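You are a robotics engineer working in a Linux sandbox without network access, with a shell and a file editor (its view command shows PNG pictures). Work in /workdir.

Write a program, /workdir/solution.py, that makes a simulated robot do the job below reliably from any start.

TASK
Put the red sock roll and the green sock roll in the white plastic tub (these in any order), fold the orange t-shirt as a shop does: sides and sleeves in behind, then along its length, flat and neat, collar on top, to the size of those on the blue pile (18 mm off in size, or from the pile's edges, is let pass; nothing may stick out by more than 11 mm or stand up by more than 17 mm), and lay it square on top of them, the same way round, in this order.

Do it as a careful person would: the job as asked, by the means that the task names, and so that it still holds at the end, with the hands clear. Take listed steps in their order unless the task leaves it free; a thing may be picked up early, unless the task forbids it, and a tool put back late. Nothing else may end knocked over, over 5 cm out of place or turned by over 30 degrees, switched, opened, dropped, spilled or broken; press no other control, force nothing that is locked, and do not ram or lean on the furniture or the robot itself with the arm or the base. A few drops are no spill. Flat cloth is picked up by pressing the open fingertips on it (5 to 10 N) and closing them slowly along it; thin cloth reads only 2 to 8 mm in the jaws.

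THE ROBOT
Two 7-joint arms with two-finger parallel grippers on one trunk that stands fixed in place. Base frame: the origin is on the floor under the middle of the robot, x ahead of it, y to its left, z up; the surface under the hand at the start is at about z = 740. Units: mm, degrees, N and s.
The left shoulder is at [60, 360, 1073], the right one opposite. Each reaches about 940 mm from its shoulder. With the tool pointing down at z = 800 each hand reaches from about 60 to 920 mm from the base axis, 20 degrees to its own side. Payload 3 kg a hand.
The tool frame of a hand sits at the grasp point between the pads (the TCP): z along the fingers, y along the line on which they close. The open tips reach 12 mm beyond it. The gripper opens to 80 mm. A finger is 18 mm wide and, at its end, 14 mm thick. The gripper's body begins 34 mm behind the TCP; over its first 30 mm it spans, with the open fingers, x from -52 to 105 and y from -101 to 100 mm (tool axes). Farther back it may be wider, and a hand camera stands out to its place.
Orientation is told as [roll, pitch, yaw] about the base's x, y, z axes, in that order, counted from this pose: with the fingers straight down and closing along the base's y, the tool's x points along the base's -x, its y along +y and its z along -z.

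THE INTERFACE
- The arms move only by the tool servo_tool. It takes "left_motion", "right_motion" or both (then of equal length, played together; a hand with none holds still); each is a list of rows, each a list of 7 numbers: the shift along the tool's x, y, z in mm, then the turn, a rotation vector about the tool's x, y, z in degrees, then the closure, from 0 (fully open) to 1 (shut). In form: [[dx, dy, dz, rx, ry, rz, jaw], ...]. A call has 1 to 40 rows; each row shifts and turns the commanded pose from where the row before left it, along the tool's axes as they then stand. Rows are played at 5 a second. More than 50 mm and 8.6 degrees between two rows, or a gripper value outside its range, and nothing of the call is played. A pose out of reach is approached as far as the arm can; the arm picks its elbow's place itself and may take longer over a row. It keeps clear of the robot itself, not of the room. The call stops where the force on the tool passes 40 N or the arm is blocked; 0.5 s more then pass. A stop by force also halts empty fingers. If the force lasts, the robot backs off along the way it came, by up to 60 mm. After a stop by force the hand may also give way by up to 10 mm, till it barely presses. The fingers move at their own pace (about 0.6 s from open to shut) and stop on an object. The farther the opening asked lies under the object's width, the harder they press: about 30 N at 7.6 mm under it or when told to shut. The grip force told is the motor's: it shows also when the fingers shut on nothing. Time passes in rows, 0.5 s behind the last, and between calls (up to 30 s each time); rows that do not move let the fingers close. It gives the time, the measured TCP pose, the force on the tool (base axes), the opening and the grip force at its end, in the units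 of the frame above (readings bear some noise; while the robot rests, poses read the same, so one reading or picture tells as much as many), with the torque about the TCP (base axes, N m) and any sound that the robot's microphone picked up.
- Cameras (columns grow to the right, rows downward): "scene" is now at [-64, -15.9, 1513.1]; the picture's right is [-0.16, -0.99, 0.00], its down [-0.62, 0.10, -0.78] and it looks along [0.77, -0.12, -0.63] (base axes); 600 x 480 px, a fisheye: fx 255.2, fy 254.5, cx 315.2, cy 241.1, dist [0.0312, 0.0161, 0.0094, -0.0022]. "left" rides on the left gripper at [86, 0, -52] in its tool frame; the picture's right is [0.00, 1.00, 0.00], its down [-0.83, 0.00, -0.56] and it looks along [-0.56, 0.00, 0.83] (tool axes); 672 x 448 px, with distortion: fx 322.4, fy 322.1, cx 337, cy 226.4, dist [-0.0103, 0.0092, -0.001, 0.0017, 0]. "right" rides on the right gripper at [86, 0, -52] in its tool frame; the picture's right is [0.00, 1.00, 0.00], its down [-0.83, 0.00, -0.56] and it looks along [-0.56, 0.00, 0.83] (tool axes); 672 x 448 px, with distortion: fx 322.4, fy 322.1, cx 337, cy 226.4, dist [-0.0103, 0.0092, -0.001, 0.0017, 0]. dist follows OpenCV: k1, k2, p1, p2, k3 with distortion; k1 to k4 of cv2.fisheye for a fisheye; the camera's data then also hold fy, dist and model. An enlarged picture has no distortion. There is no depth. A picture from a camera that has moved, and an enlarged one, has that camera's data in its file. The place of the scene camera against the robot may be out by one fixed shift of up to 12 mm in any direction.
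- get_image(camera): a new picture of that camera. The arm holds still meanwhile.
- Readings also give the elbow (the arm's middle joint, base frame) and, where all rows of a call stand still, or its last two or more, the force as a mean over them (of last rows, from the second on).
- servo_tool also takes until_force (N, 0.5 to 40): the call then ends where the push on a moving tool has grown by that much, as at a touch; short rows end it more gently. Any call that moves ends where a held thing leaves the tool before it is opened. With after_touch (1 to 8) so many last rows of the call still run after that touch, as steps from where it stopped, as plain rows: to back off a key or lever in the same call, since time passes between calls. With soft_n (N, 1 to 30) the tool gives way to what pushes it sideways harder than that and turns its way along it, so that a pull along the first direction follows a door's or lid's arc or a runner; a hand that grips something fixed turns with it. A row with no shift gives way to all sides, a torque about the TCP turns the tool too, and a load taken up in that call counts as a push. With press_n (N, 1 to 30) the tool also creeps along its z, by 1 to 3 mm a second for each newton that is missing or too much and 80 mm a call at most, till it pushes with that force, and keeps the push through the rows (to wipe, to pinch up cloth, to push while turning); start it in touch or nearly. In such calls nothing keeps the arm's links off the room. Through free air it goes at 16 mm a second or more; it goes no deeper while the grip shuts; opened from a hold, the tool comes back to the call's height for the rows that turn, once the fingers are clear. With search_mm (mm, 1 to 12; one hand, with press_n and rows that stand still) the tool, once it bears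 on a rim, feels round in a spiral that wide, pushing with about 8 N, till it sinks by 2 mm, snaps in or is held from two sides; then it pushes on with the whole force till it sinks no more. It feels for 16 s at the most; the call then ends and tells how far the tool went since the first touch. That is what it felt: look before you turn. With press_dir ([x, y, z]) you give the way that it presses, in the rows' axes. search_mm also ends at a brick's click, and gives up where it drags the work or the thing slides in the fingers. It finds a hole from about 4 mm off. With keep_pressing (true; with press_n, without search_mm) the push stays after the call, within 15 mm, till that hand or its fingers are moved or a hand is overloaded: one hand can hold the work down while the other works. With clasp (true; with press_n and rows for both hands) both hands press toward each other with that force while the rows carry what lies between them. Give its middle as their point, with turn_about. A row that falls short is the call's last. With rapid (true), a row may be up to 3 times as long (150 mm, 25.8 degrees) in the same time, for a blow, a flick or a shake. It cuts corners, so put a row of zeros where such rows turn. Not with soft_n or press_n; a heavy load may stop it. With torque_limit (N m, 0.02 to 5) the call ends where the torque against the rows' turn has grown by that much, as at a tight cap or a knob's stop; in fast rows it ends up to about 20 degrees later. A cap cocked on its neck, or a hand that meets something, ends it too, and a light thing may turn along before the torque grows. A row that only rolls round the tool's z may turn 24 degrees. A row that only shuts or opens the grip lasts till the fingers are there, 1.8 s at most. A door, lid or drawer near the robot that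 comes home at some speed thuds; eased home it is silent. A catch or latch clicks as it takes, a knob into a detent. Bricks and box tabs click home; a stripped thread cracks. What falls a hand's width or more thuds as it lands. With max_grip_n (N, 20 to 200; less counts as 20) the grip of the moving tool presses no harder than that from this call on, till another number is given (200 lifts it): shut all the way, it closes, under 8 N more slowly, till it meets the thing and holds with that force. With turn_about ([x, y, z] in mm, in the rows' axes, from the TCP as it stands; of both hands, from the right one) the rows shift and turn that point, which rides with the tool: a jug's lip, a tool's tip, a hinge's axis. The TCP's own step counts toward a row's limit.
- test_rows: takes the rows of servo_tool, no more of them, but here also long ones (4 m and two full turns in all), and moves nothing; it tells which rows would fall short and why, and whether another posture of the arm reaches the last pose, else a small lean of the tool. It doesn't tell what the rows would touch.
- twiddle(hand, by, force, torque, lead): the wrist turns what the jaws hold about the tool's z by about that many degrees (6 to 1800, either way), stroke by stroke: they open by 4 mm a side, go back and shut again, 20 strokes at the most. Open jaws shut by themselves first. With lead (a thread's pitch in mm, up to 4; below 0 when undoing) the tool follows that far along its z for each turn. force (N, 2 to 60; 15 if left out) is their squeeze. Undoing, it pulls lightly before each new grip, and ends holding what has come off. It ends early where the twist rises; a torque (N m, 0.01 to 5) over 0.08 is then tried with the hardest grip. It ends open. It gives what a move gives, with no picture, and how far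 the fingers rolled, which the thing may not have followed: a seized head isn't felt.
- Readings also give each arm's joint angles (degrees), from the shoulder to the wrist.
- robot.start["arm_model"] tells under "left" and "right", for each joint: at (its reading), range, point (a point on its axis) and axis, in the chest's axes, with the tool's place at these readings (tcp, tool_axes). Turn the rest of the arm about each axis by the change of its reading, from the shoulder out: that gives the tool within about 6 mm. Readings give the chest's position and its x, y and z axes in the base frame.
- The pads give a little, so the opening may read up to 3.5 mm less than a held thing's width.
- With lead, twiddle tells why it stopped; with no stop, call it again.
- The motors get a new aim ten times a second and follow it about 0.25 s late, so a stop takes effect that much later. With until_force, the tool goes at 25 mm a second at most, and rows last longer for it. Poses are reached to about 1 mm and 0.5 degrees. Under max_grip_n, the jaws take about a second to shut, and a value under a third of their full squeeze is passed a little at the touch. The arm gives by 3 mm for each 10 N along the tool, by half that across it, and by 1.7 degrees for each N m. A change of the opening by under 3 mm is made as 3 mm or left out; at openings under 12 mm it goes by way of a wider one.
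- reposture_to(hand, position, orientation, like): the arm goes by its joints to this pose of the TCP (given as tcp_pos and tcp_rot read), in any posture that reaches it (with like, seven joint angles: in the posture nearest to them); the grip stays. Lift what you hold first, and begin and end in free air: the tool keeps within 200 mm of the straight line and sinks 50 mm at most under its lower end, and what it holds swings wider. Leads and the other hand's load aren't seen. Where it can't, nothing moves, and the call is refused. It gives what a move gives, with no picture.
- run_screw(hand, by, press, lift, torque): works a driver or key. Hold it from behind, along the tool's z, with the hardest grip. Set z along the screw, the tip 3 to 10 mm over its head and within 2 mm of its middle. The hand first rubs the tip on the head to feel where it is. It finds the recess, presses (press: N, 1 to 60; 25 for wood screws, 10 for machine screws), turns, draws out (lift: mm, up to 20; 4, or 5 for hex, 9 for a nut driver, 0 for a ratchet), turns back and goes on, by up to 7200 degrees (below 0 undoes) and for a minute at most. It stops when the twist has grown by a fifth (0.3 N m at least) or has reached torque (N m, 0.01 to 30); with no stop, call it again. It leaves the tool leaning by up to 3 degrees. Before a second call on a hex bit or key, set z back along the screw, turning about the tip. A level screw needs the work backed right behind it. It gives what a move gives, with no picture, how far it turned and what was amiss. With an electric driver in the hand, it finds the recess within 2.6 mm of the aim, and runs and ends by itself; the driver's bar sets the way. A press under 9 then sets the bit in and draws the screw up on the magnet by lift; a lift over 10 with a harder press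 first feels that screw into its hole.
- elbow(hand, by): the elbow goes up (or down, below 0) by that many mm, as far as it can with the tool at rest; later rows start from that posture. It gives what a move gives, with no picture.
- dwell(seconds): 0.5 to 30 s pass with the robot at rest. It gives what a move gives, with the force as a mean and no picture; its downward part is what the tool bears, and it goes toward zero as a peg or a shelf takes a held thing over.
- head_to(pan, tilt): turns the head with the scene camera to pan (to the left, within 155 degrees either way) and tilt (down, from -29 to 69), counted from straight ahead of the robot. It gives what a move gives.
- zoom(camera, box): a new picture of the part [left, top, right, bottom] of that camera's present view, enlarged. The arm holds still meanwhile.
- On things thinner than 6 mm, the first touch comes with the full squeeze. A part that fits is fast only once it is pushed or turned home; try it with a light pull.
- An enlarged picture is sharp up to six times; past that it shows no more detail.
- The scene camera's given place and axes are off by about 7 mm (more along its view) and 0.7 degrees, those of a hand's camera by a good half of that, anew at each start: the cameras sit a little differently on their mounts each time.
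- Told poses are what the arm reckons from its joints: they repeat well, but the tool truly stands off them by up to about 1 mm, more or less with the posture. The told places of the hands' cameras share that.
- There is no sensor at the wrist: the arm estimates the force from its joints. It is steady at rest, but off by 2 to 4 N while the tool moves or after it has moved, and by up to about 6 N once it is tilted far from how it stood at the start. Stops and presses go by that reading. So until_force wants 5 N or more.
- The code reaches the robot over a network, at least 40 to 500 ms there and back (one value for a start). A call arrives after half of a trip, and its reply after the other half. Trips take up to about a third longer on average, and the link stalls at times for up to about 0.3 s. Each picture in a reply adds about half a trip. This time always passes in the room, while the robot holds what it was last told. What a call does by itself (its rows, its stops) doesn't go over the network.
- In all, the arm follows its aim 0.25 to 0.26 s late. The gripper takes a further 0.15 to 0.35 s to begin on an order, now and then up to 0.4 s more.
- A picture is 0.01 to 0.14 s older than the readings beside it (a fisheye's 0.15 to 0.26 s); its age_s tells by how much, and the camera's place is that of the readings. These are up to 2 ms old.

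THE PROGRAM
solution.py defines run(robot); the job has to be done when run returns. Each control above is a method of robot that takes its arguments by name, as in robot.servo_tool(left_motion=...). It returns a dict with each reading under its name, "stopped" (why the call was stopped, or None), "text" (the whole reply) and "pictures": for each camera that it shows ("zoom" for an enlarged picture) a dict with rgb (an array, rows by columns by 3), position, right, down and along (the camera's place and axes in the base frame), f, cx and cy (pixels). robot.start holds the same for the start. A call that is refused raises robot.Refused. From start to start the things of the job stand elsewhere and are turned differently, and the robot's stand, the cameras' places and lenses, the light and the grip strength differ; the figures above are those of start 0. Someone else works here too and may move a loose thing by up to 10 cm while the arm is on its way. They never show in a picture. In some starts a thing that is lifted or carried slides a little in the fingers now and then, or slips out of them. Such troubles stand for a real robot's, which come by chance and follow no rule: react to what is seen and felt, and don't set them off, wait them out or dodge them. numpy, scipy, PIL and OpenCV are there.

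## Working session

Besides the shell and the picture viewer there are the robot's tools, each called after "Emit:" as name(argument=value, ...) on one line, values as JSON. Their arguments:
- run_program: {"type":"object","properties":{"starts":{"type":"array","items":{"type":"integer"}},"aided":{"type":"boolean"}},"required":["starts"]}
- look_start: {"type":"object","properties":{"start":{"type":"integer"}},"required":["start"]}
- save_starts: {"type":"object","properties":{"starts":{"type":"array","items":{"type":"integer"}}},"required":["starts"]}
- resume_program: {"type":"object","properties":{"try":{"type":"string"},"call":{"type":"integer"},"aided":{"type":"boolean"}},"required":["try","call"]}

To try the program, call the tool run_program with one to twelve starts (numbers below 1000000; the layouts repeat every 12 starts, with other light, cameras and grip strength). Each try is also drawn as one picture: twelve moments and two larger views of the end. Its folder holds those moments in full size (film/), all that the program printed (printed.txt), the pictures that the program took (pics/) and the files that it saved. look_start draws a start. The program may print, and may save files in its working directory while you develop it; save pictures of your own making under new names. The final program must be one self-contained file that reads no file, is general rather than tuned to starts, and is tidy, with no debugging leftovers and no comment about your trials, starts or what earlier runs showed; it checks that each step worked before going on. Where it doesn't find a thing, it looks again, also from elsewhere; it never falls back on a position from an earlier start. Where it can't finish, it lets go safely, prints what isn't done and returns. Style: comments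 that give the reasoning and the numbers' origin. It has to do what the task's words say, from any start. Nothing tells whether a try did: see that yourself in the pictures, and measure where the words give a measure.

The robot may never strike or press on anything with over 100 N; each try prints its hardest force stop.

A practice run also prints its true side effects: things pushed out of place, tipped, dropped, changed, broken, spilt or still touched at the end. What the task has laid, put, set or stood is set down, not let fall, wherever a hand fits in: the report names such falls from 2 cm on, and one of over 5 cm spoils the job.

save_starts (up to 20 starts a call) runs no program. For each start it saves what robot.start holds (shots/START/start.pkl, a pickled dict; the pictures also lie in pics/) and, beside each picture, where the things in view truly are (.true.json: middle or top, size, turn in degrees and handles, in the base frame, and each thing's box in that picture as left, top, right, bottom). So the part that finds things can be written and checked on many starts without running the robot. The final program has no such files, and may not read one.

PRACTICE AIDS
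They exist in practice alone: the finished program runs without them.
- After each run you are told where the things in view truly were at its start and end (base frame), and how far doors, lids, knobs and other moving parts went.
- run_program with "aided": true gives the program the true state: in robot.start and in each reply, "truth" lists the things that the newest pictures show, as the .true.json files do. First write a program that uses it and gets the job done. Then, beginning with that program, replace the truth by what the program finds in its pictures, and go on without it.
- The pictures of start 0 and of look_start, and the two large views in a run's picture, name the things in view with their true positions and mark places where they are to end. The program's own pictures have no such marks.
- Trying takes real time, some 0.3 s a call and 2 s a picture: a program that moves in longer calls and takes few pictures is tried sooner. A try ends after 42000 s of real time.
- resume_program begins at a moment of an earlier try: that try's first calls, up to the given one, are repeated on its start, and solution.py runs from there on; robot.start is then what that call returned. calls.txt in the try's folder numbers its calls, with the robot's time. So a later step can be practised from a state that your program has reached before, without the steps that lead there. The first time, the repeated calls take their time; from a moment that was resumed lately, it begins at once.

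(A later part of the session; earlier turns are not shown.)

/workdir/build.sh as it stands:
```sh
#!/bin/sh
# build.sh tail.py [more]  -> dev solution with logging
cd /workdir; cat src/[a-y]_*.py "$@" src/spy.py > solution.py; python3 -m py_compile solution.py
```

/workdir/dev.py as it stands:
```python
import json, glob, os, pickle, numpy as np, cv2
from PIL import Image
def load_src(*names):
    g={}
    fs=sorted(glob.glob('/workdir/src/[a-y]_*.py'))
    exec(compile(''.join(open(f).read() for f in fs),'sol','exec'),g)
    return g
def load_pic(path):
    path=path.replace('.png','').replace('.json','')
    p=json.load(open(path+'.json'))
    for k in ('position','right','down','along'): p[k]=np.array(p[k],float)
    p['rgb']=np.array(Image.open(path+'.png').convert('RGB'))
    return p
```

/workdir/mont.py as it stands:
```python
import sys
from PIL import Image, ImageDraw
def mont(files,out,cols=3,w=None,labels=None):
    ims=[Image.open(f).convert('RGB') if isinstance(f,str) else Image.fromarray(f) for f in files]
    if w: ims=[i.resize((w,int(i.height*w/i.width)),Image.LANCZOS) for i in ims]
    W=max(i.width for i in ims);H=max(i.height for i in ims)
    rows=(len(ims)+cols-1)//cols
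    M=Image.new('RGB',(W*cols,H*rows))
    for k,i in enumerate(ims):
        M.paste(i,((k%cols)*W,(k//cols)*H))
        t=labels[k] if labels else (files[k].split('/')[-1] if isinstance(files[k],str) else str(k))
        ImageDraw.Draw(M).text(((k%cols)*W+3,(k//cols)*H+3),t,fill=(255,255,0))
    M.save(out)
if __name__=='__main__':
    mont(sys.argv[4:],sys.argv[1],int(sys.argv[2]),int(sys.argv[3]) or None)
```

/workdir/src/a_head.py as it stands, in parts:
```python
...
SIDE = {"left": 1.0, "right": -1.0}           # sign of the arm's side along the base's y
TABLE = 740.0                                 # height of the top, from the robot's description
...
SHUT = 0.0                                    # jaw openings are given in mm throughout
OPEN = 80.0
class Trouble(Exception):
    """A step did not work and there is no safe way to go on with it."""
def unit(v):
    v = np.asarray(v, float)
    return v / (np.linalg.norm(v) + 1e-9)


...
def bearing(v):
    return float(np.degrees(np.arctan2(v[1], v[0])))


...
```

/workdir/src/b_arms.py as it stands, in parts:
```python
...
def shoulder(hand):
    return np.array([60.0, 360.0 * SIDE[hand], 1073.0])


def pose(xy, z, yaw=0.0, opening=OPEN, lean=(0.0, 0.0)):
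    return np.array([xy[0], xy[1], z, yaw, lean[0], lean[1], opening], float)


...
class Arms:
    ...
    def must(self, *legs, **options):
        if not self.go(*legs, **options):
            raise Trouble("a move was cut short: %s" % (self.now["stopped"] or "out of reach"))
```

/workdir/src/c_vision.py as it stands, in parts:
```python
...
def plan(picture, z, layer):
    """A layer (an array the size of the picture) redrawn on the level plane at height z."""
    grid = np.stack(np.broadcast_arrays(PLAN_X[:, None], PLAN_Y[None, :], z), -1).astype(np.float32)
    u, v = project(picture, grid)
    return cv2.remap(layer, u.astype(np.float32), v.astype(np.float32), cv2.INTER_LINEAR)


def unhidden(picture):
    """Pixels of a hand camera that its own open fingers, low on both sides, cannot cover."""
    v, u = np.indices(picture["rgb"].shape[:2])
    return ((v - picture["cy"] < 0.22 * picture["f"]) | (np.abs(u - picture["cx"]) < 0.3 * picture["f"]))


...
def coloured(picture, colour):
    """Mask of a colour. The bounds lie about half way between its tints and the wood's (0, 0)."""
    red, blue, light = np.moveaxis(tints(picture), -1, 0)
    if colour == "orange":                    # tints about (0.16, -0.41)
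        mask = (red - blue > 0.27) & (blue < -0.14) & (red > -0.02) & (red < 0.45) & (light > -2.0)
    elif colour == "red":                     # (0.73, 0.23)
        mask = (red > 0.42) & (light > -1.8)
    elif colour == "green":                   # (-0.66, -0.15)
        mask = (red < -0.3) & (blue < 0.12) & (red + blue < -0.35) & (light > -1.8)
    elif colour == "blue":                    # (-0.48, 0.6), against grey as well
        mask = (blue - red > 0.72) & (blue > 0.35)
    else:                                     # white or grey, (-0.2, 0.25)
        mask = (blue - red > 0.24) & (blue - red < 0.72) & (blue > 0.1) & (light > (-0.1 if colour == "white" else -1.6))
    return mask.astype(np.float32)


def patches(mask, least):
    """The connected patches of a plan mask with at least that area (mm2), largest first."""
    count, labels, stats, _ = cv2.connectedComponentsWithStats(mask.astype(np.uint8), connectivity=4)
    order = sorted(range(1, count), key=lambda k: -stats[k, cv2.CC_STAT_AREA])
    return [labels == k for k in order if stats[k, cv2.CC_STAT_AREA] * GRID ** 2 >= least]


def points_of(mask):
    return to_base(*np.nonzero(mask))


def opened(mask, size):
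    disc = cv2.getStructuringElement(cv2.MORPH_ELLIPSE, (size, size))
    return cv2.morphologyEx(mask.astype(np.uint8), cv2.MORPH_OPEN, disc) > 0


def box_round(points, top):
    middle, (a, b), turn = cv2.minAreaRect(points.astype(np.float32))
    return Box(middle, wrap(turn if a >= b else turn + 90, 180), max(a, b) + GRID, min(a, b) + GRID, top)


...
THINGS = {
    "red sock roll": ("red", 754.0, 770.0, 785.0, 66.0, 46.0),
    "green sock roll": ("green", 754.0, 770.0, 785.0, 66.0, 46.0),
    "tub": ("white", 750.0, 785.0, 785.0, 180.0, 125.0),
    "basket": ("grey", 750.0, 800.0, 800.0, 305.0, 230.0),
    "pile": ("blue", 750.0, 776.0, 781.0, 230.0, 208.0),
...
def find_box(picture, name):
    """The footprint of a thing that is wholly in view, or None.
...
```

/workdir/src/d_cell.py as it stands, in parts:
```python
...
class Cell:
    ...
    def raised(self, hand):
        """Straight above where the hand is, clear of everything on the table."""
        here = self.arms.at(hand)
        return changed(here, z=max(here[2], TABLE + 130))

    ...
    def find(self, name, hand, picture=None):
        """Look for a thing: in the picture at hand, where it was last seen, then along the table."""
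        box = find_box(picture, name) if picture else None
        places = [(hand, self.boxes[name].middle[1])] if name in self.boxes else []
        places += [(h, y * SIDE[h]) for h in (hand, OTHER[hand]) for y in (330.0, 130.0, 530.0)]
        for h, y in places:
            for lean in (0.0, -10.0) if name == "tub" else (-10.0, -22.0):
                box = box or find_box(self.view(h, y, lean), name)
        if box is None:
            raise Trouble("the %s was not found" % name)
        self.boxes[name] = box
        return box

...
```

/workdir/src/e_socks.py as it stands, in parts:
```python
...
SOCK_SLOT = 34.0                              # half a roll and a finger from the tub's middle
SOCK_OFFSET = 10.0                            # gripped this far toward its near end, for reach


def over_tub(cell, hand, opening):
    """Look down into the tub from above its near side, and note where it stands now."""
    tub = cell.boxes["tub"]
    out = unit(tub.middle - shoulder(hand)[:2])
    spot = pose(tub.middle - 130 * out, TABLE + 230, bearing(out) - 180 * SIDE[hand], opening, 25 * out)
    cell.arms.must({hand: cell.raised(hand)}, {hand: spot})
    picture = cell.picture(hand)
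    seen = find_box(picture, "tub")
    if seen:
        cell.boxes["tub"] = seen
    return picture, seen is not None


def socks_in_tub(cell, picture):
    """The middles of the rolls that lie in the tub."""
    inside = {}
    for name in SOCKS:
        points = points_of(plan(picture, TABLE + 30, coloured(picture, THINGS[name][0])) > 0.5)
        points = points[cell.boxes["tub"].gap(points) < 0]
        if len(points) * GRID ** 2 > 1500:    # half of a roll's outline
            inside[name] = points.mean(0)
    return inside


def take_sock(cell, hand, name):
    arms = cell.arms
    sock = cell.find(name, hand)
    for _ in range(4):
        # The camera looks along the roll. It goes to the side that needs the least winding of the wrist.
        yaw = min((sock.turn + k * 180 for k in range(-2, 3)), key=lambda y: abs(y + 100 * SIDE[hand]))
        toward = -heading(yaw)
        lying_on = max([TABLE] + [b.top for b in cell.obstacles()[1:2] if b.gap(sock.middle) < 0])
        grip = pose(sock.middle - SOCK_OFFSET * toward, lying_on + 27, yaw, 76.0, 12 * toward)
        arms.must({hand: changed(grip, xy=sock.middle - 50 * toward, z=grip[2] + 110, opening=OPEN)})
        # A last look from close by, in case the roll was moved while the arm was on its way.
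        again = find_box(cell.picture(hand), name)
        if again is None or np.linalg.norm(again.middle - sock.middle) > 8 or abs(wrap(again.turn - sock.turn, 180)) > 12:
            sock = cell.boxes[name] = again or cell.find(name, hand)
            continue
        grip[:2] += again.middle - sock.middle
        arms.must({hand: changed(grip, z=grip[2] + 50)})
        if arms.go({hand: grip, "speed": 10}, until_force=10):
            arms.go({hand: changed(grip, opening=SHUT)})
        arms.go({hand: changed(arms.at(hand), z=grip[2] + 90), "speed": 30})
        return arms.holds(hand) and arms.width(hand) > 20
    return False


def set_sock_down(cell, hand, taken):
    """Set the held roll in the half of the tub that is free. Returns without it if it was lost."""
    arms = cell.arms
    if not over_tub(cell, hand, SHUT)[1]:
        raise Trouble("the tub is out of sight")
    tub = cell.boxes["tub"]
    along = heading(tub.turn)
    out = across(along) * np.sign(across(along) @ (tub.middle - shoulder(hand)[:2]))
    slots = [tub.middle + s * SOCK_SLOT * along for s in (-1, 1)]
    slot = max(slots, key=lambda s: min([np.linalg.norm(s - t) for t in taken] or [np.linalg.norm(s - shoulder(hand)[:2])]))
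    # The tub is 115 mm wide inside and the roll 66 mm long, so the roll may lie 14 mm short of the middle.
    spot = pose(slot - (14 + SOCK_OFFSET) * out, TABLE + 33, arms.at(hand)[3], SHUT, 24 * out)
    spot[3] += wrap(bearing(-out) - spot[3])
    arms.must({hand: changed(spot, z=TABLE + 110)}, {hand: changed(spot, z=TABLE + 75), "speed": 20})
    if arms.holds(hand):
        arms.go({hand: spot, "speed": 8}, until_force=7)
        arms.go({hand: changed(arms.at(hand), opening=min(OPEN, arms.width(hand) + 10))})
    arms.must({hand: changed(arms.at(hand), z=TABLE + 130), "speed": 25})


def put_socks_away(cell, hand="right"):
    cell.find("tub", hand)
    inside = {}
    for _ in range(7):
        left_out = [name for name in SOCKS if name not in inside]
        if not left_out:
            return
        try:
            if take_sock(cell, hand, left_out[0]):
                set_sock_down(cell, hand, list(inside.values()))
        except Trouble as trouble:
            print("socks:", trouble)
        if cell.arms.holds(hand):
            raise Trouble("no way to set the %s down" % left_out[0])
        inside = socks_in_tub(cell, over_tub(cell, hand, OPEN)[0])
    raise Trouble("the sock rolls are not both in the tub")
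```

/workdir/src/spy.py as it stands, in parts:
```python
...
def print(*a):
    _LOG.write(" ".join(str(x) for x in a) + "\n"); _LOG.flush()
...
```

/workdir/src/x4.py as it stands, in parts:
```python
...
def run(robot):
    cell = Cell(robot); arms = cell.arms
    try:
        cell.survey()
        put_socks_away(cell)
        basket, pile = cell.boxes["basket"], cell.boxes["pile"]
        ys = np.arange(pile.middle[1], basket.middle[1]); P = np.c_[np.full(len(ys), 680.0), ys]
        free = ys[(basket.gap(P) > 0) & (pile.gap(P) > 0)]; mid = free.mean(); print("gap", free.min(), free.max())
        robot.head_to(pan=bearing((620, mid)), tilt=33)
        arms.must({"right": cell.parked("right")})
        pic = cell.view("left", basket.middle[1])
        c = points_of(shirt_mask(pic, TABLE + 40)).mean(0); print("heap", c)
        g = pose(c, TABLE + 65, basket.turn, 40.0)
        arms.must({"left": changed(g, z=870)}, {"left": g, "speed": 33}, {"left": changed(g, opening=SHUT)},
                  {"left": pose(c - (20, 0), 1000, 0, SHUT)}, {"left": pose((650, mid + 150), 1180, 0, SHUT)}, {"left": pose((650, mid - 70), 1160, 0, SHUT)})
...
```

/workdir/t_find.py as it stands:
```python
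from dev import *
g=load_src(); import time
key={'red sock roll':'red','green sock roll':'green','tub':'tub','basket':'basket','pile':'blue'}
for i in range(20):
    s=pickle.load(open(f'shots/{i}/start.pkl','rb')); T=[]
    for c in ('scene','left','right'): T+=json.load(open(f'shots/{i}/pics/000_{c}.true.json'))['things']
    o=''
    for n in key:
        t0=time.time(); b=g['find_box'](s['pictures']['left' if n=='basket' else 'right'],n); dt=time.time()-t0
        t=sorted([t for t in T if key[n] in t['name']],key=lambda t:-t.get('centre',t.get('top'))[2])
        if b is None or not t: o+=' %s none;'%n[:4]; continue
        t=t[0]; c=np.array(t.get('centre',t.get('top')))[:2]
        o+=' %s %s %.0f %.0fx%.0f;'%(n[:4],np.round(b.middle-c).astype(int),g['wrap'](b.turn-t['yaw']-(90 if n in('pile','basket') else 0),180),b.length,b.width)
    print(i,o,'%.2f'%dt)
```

```bash
cd /workdir && ls runs/ && cat runs/006_start2/log.txt | cut -c1-220 && ls runs/006_start2/pics runs/006_start10/pics | head -100
```

```text
002_start1
003_start0
004_start0
004_start2
004_start6
004_start7
005_start0
005_start1
005_start12
005_start13
005_start3
005_start5
005_start7
005_start9
006_start10
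006_start2
006_start4
006_start6
  #1 servo t=1.1(+1.1) w=3 2r  L[ 639  130 1110][ 0 10  0] w80.0 F[2 1 1] R[ 520 -430 1041][0 0 0] w80.0 F[ 3  1 -1] 
  #2 get_i t=1.1(+0.0) w=5 left
  #3 servo t=4.4(+3.3) w=13 11r  L[660  59 969][  0   0 -90] w80.0 F[3 1 0] R[ 520 -430 1039][0 0 0] w80.0 F[ 1  0 -1] 
  #4 get_i t=4.4(+0.0) w=15 left
  #5 servo t=8.0(+3.6) w=23 12r  L[ 700   41 1000][  0  25 180] w80.0 F[ 2 -1  0] R[ 520 -430 1041][0 0 0] w80.0 F[ 2 -1 -1] 
  #6 get_i t=8.0(+0.0) w=25 left
  #7 servo t=14.3(+6.3) w=41 22r  L[ 518  429 1040][0 0 0] w80.0 F[1 2 0] R[ 640 -132 1109][ 0 10  0] w80.0 F[1 0 1] 
  #8 get_i t=14.3(+0.0) w=43 right
  #9 servo t=17.8(+3.5) w=51 11r  L[ 519  430 1040][0 0 0] w80.0 F[1 2 0] R[661 -60 970][ 0  0 90] w80.0 F[ 0 -1 -1] 
  #10 get_i t=17.8(+0.0) w=53 right
  #11 servo t=22.1(+4.3) w=63 12r  L[ 520  430 1041][0 0 0] w80.0 F[2 1 0] R[ 700  -39 1000][  0  25 180] w80.0 F[ 0 -4 -2] 
  #12 get_i t=22.1(+0.0) w=65 right
mounts {'left': array([-2.9, -2.9, -1.1,  0.3, -0.3, -0.1]), 'right': array([ 2.7,  2. , -8. , -0.1,  0.4,  0.4])}
  #13 servo t=29.5(+7.4) w=84 23r  L[ 672  351 1115][ 0 10  0] w80.0 F[ 2 -1  1] R[ 673 -351 1115][ 0 10  0] w80.0 F[ 1  0 -1] 
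  #14 get_i t=29.5(+0.0) w=87 left
  #15 get_i t=29.5(+0.0) w=89 right
  #16 servo t=31.6(+2.1) w=92 2r  R[ 672 -330 1115][0 0 0] w80.0 F[ 1 -2 -1] 
  #17 get_i t=31.6(+0.0) w=94 right
  #18 servo t=33.3(+1.7) w=98 2r  R[ 672 -329 1115][ 0 10  0] w80.0 F[ 2  0 -1] 
  #19 get_i t=33.3(+0.0) w=99 right
  #20 servo t=35.5(+2.2) w=104 5r  R[ 672 -130 1116][0 0 0] w80.0 F[ 1 -1  0] 
  #21 get_i t=35.5(+0.0) w=106 right
  #22 servo t=37.2(+1.7) w=110 2r  R[ 672 -130 1115][ 0 10  0] w80.0 F[ 2  0 -2] 
  #23 get_i t=37.2(+0.0) w=111 right
  #24 servo t=41.0(+3.8) w=120 9r  R[ 673 -529 1114][0 0 0] w80.0 F[ 1 -1  0] 
  #25 get_i t=41.0(+0.0) w=122 right
  #26 servo t=43.4(+2.4) w=126 2r  R[ 671 -531 1115][ 0 10  0] w80.0 F[2 0 0] 
  #27 get_i t=43.4(+0.0) w=128 right
  #28 servo t=45.0(+1.6) w=131 2r  L[ 672  330 1115][0 0 0] w80.0 F[2 2 0] 
  #29 get_i t=45.0(+0.0) w=132 left
  #30 servo t=46.6(+1.6) w=136 2r  L[ 672  330 1115][ 0 10  0] w80.0 F[0 1 1] 
  #31 get_i t=46.6(+0.0) w=138 left
  #32 servo t=48.9(+2.3) w=143 5r  L[ 673  130 1116][0 0 0] w80.0 F[2 2 0] 
  #33 get_i t=48.9(+0.0) w=145 left
  #34 servo t=50.5(+1.6) w=148 2r  L[ 672  130 1114][ 0 10  0] w80.0 F[2 1 2] 
  #35 get_i t=50.5(+0.0) w=150 left
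  #36 servo t=54.3(+3.8) w=159 9r  L[ 672  530 1116][0 0 0] w80.0 F[ 1  0 -1] 
  #37 get_i t=54.3(+0.0) w=161 left
  #38 servo t=56.7(+2.4) w=168 2r  L[ 671  531 1115][ 0 10  0] w80.0 F[1 0 2] 
  #39 get_i t=56.7(+0.0) w=169 left
TROUBLE the tub was not found
  #40 get_i t=56.7(+0.0) w=172 scene
runs/006_start10/pics:
000_left.json
000_left.png
000_right.json
000_right.png
000_scene.json
000_scene.png
002_left.json
002_left.png
005_left.json
005_left.png
007_left.json
007_left.png
010_right.json
010_right.png
012_right.json
012_right.png
015_right.json
015_right.png
018_left.json
018_left.png
019_right.json
019_right.png
021_right.json
021_right.png
023_right.json
023_right.png
026_right.json
026_right.png
028_right.json
028_right.png
031_right.json
031_right.png
039_right.json
039_right.png
040_scene.json
040_scene.png

runs/006_start2/pics:
000_left.json
000_left.png
000_right.json
000_right.png
000_scene.json
000_scene.png
002_left.json
002_left.png
004_left.json
004_left.png
007_left.json
007_left.png
010_right.json
010_right.png
012_right.json
012_right.png
015_right.json
015_right.png
018_left.json
018_left.png
019_right.json
019_right.png
021_right.json
021_right.png
023_right.json
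023_right.png
026_right.json
026_right.png
028_right.json
028_right.png
031_right.json
031_right.png
033_right.json
033_right.png
035_left.json
035_left.png
038_left.json
038_left.png
040_left.json
040_left.png
042_left.json
042_left.png
045_left.json
045_left.png
047_left.json
047_left.png
048_scene.json
048_scene.png
```

View /workdir/start0/pics/000_scene.png

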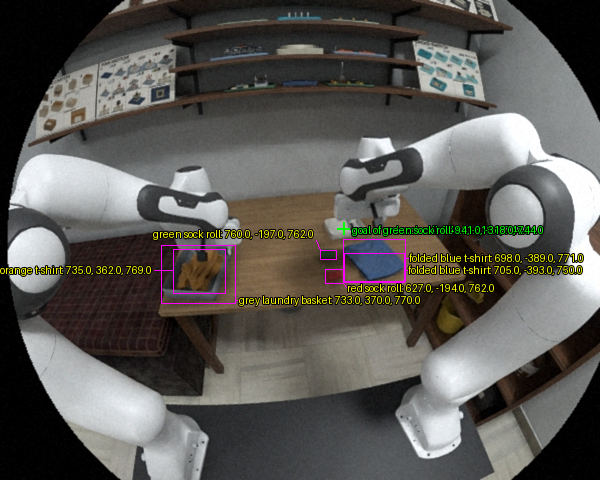

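```bash
cd /workdir && python3 mont.py view/a.png 3 560 runs/006_start2/pics/021_right.png runs/006_start2/pics/019_right.png runs/006_start2/pics/031_right.png runs/006_start4/pics/021_right.png runs/006_start10/pics/021_right.png runs/006_start10/pics/039_right.png; ls runs/006_start4/pics | grep right.png | tr '\n' ' '
```

```text
000_right.png 010_right.png 012_right.png 015_right.png 019_right.png 021_right.png 023_right.png 026_right.png 028_right.png 030_right.png 033_right.png 
```

View /workdir/view/a.png

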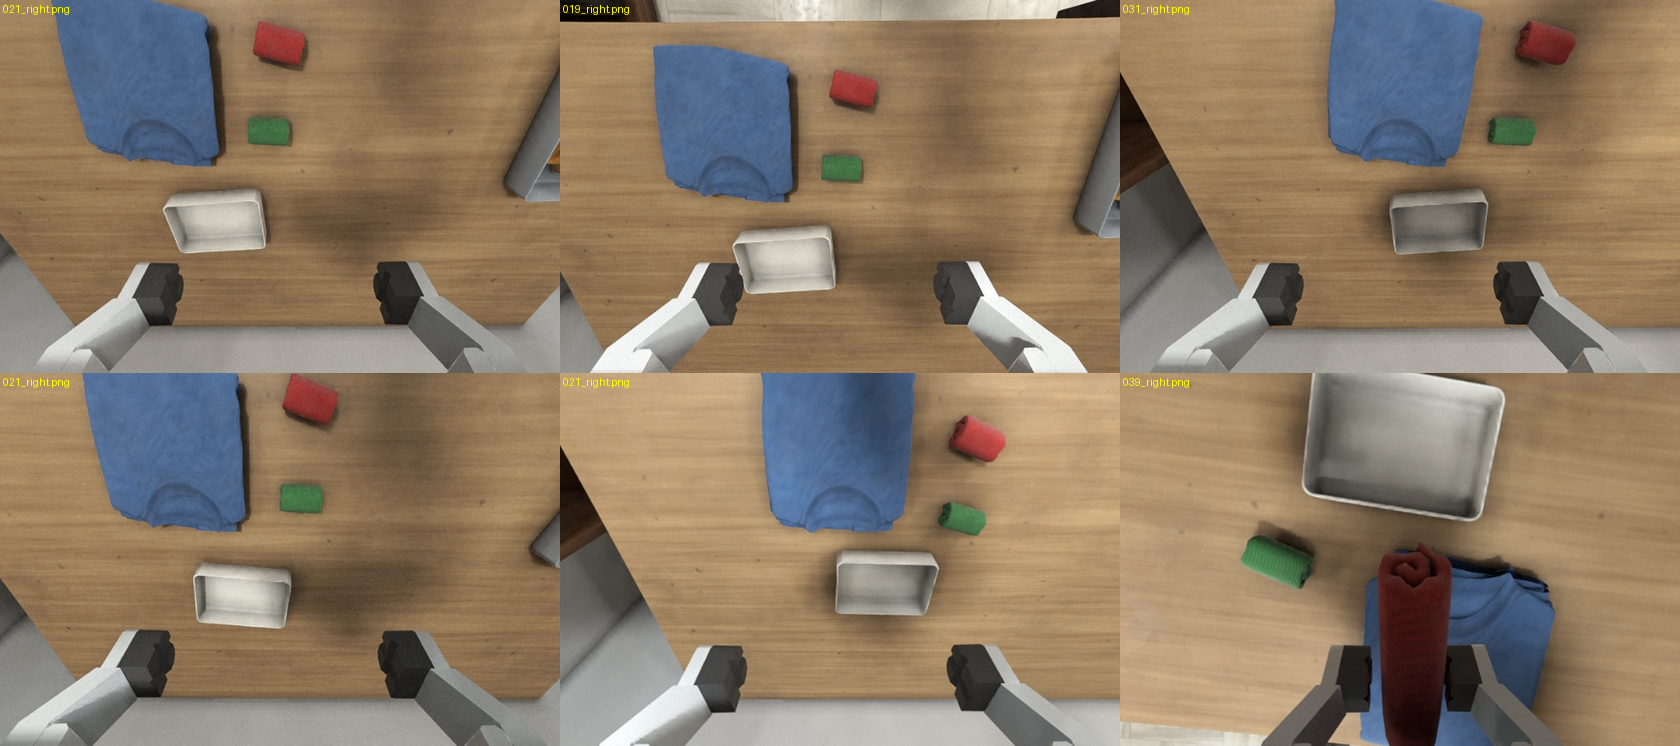

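```bash
cd /workdir && cat > t_tub.py <<'E'
from dev import *
from mont import mont
g=load_src()
fs=['runs/006_start2/pics/021_right','runs/006_start2/pics/019_right','runs/006_start2/pics/031_right','runs/006_start4/pics/021_right','runs/006_start10/pics/021_right','runs/006_start10/pics/039_right']
ims=[]
for f in fs:
    p=load_pic(f); t=g['tints'](p)
    d=t[...,1]-t[...,0]
    ims.append(cv2.applyColorMap(np.clip((d+0.2)/0.8*255,0,255).astype(np.uint8),cv2.COLORMAP_JET)[...,::-1].copy())
    print(f,[ (n,g['find_box'](p,n) is not None) for n in ('tub','pile')])
mont(ims,'view/a.png',3,560)
E
python3 t_tub.py
```

```text
runs/006_start2/pics/021_right [('tub', False), ('pile', False)]
runs/006_start2/pics/019_right [('tub', False), ('pile', True)]
runs/006_start2/pics/031_right [('tub', False), ('pile', False)]
runs/006_start4/pics/021_right [('tub', False), ('pile', False)]
runs/006_start10/pics/021_right [('tub', False), ('pile', False)]
runs/006_start10/pics/039_right [('tub', False), ('pile', False)]
```

View /workdir/view/a.png

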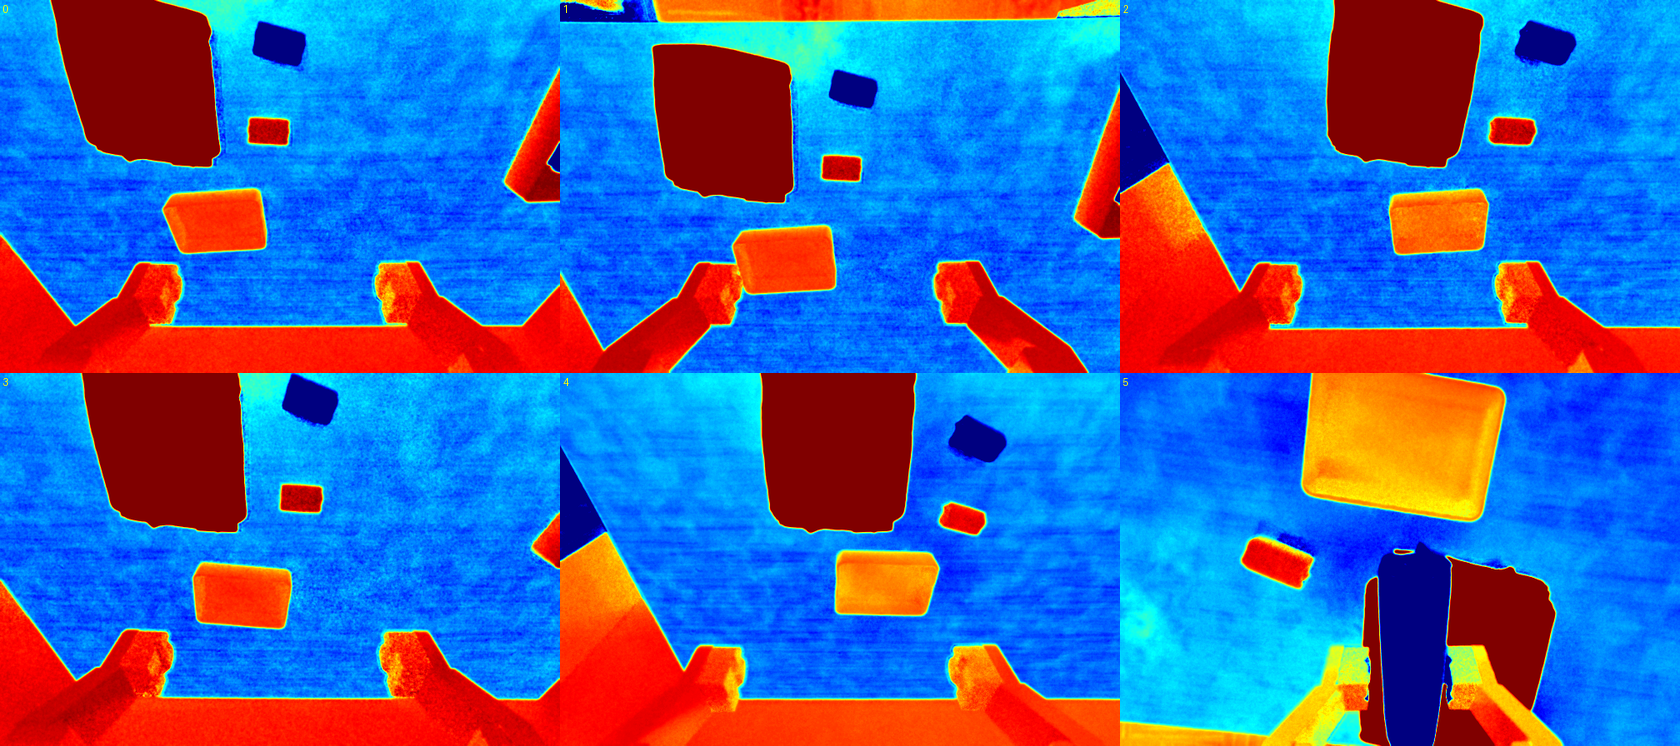

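```bash
cd /workdir && python3 - <<'E'
import re
s=open('src/c_vision.py').read()
s=s.replace('''(light > (-0.1 if colour == "white" else -1.6))''','''(light > -1.6)''').replace('"tub": ("white",','"tub": ("grey",')
s=s.replace("mask = (blue - red > 0.24) & (blue - red < 0.72) & (blue > 0.1)","mask = (blue - red > 0.2) & (blue - red < 0.72) & (blue > 0.08)")
open('src/c_vision.py','w').write(s)
E
cat > t_tub.py <<'E'
from dev import *
from mont import mont
g=load_src()
fs=['runs/006_start2/pics/021_right','runs/006_start2/pics/019_right','runs/006_start2/pics/031_right','runs/006_start4/pics/021_right','runs/006_start10/pics/021_right','runs/006_start10/pics/039_right']
for f in fs:
    p=load_pic(f); b=g['find_box'](p,'tub')
    print(f,b and (b.middle,b.turn,b.length,b.width))
E
python3 t_tub.py; python3 t_find.py
```

```text
runs/006_start2/pics/021_right None
runs/006_start2/pics/019_right None
runs/006_start2/pics/031_right None
runs/006_start4/pics/021_right None
runs/006_start10/pics/021_right (array([ 910.6550293 , -250.46606445]), 88.78113555908203, 183.2779998779297, 130.37509155273438)
runs/006_start10/pics/039_right None
0  red  [ 4 -2] -0 67x40; gree [6 0] -1 71x43; tub [10 -3] 0 186x139; bask none; pile none; 0.07
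1  red  [-6 -8] 0 66x41; gree [-7 -6] -1 68x45; tub [-7 -8] 0 184x136; bask none; pile none; 0.07
2  red  [ 0 -1] -0 67x38; gree [-2 -1] 1 66x42; tub none; bask none; pile [ 1 -1] 1 220x203; 0.10
3  red  [-4 -3] -1 68x40; gree [-3  0] 3 66x48; tub none; bask [-7  4] 1 300x229; pile none; 0.07
4  red  [-10  -2] 1 68x38; gree [-13  -3] 4 68x42; tub [-16  -3] -0 181x133; bask none; pile [-11  -3] 1 221x204; 0.07
5  red  [0 3] 1 66x38; gree [-3  0] -0 68x41; tub none; bask none; pile [1 2] 0 219x201; 0.07
6  red  [-3  0] 1 68x38; gree [-5  1] -0 73x40; tub [-9  3] 1 181x131; bask none; pile [-3  0] 2 219x202; 0.07
7  red  [-9 -4] 0 65x38; gree [-10  -3] 0 66x40; tub none; bask none; pile [-11  -2] -0 222x199; 0.07
8  red  [0 4] 0 67x38; gree [-1  5] 2 67x43; tub none; bask none; pile none; 0.07
9  red  [-2  3] -1 67x39; gree [-2  1] 1 68x44; tub none; bask none; pile none; 0.08
10  red  none; gree none; tub none; bask none; pile none; 0.07
11  red  [-5  2] -1 66x38; gree [-7  1] 0 66x40; tub none; bask none; pile [-5  1] 1 219x199; 0.08
12  red  [-1  8] -1 65x38; gree [-1 10] 1 67x40; tub none; bask none; pile [-2  8] 0 227x201; 0.08
13  red  [-2 -2] -0 66x40; gree [-3  1] 1 67x42; tub none; bask none; pile [-4 -1] -0 224x200; 0.08
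14  red  [-3  4] 1 69x41; gree [1 2] 1 69x45; tub none; bask none; pile none; 0.08
15  red  [-5  1] 0 67x40; gree [-3  6] 3 68x42; tub none; bask none; pile [-3 -2] 0 226x208; 0.08
16  red  [-3 -1] -0 67x39; gree [-2 -3] 1 68x42; tub none; bask none; pile none; 0.07
17  red  [-2  5] 0 71x39; gree [-2  3] 2 67x42; tub [0 2] -1 185x136; bask none; pile [-1  1] 1 227x208; 0.07
18  red  [-5  0] 1 68x39; gree [-4  2] -0 73x40; tub [-4  0] 1 184x133; bask none; pile [-4 -1] 1 225x206; 0.08
19  red  [ 0 -4] 0 66x38; gree [ 0 -1] -0 66x40; tub [ 0 -2] 0 182x134; bask none; pile [ 0 -2] -0 223x201; 0.08
```

```bash
cd /workdir && cat > t_tub.py <<'E'
from dev import *
from mont import mont
g=load_src(); globals().update({k:v for k,v in g.items() if not k.startswith('__')})
fs=['runs/006_start2/pics/021_right','runs/006_start2/pics/019_right','runs/006_start2/pics/031_right','runs/006_start4/pics/021_right','runs/006_start10/pics/021_right','runs/006_start10/pics/039_right']
ims=[]
for f in fs:
    picture=load_pic(f); name='tub'
    colour, low, high, top, length, width = THINGS[name]
    mask, clear = coloured(picture, colour), unhidden(picture).astype(np.float32)
    shared = (plan(picture, low, mask * clear) > 0.5) & (plan(picture, high, mask * clear) > 0.5)
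    unseen = cv2.dilate((plan(picture, high, clear) < 0.5).astype(np.uint8), np.ones((5, 5))) > 0
    for patch in patches(opened(shared, 3), 0.45 * length * width):
        box = box_round(points_of(patch), top); print(f,box.middle,box.length,box.width,(patch&unseen).any())
    im=plan(picture,high,picture['rgb']); im[shared]=im[shared]//2+np.array([0,100,0],np.uint8); im[unseen]//=2
    ims.append(im)
mont(ims,'view/a.png',2,800)
E
python3 t_tub.py
```

```text
runs/006_start2/pics/021_right [ 937.90509033 -454.36962891] 182.4864044189453 131.15545654296875 True
runs/006_start2/pics/019_right [ 935.93682861 -452.88305664] 179.6114501953125 130.3533477783203 True
runs/006_start2/pics/031_right [ 935.68286133 -457.03005981] 181.56008911132812 130.2158966064453 True
runs/006_start4/pics/021_right [ 934.81494141 -404.9909668 ] 181.9498291015625 129.99830627441406 True
runs/006_start10/pics/021_right [ 910.6550293  -250.46606445] 183.2779998779297 130.37509155273438 False
runs/006_start10/pics/021_right [ 903.25 -792.  ] 186.0 94.5 True
runs/006_start10/pics/039_right [ 906.87628174 -249.07775879] 180.94798278808594 126.56245422363281 True
```

View /workdir/view/a.png

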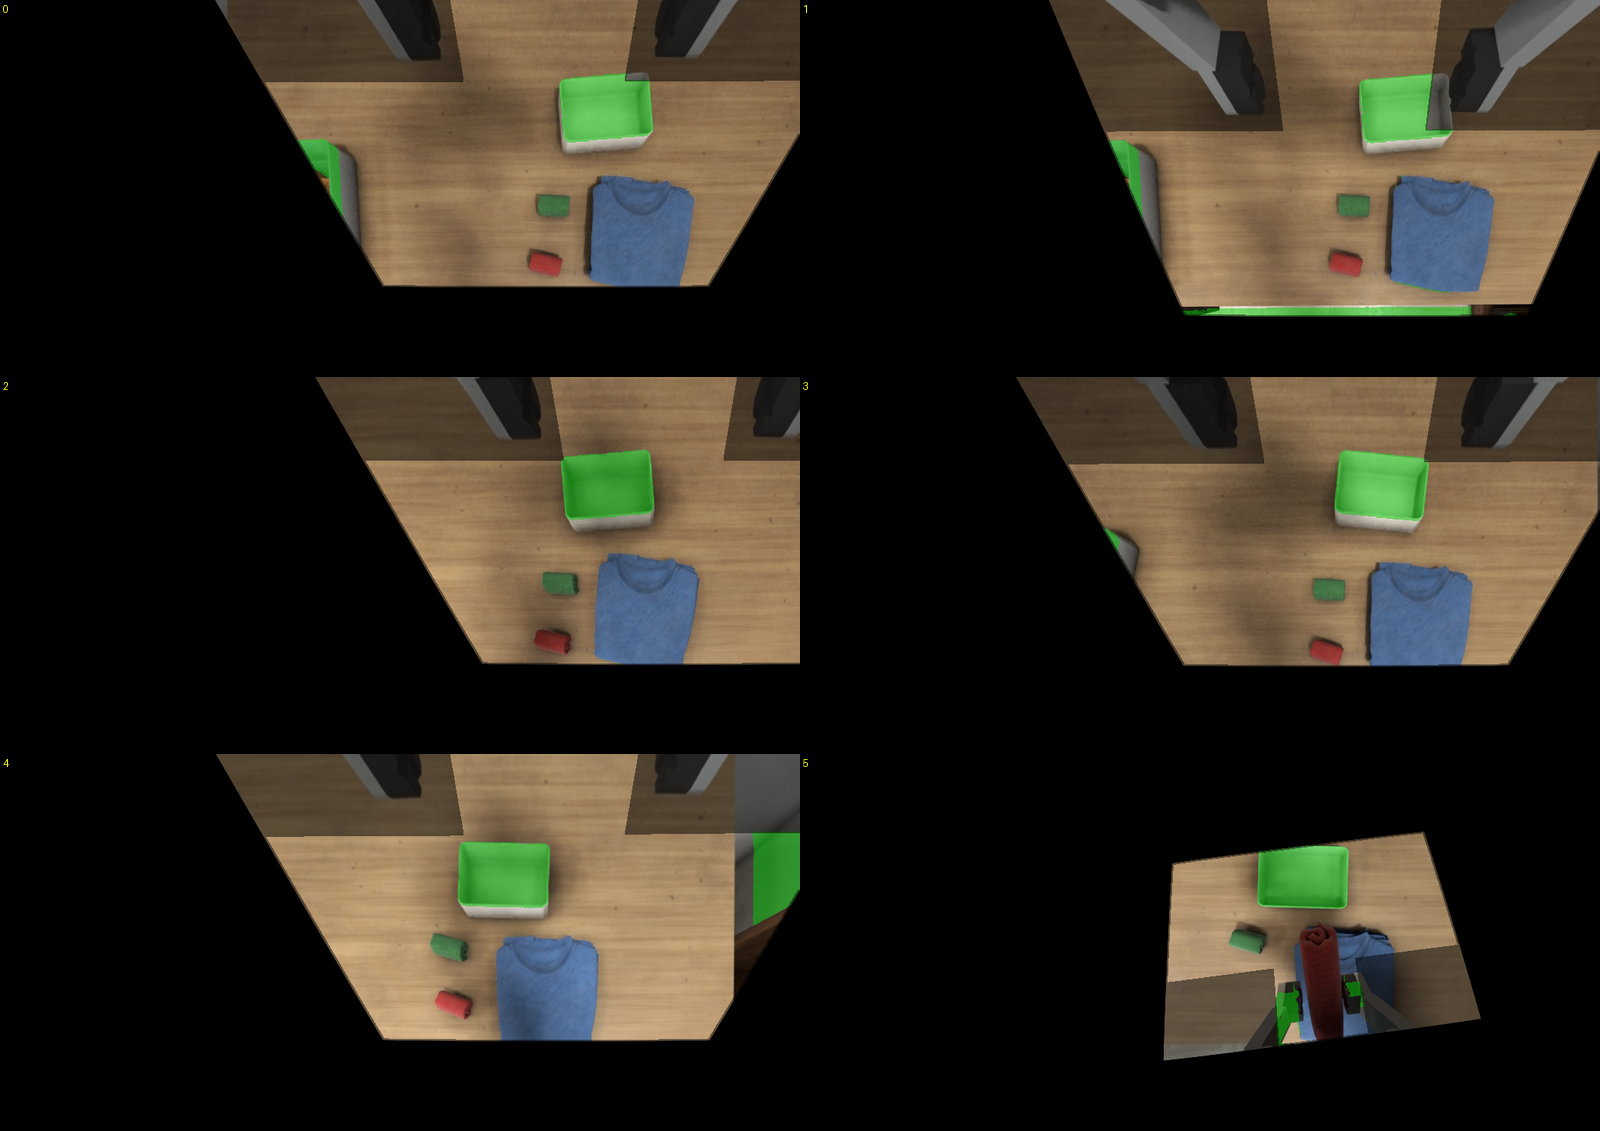

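```bash
cd /workdir && python3 - <<'E'
s=open('src/d_cell.py').read()
s=s.replace('(0.0, -10.0) if name == "tub"','(12.0,) if name == "tub"')
open('src/d_cell.py','w').write(s)
s=open('src/e_socks.py').read()
old=s[s.index('def over_tub'):s.index('def socks_in_tub')]
new='''def over_tub(cell, hand, opening):
    """Look down into the tub from above its near side, and note where it stands now.

    A held roll hides the lower half of the picture. What is left spans 210 mm of the table, so
    a tub that was moved may take a second look from farther out or in.
    """
    tub = cell.boxes["tub"]
    out = unit(tub.middle - shoulder(hand)[:2])
    for short in (125.0, 65.0, 185.0, 235.0):
        spot = pose(tub.middle - short * out, TABLE + 320, bearing(out) - 180 * SIDE[hand], opening, 25 * out)
        cell.arms.must({hand: cell.raised(hand)}, {hand: spot})
        picture = cell.picture(hand)
        seen = find_box(picture, "tub")
        if seen:
            cell.boxes["tub"] = seen
            return picture
    raise Trouble("the tub is out of sight")


'''
s=s.replace(old,new)
s=s.replace('''    if not over_tub(cell, hand, SHUT)[1]:
        raise Trouble("the tub is out of sight")
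''','''    over_tub(cell, hand, SHUT)
''')
s=s.replace('over_tub(cell, hand, OPEN)[0])','over_tub(cell, hand, OPEN))')
s=s.replace('opening=min(OPEN, arms.width(hand) + 10))','opening=SOCK_FREE)')
s=s.replace('''SOCK_OFFSET = 10.0 ''','''SOCK_FREE = 50.0                              # a roll is 44 mm thick when the jaws stop squeezing it
SOCK_OFFSET = 10.0 ''')
s=s.replace('arms.width(hand) > 20','arms.width(hand) > 12')
open('src/e_socks.py','w').write(s)
s=open('src/x4.py').read()
s=s.replace("        put_socks_away(cell)\n","        put_socks_away(cell)\n        print('socks done')\n")
open('src/x4.py','w').write(s)
E
./build.sh src/x4.py
```

```text
(no output)
```

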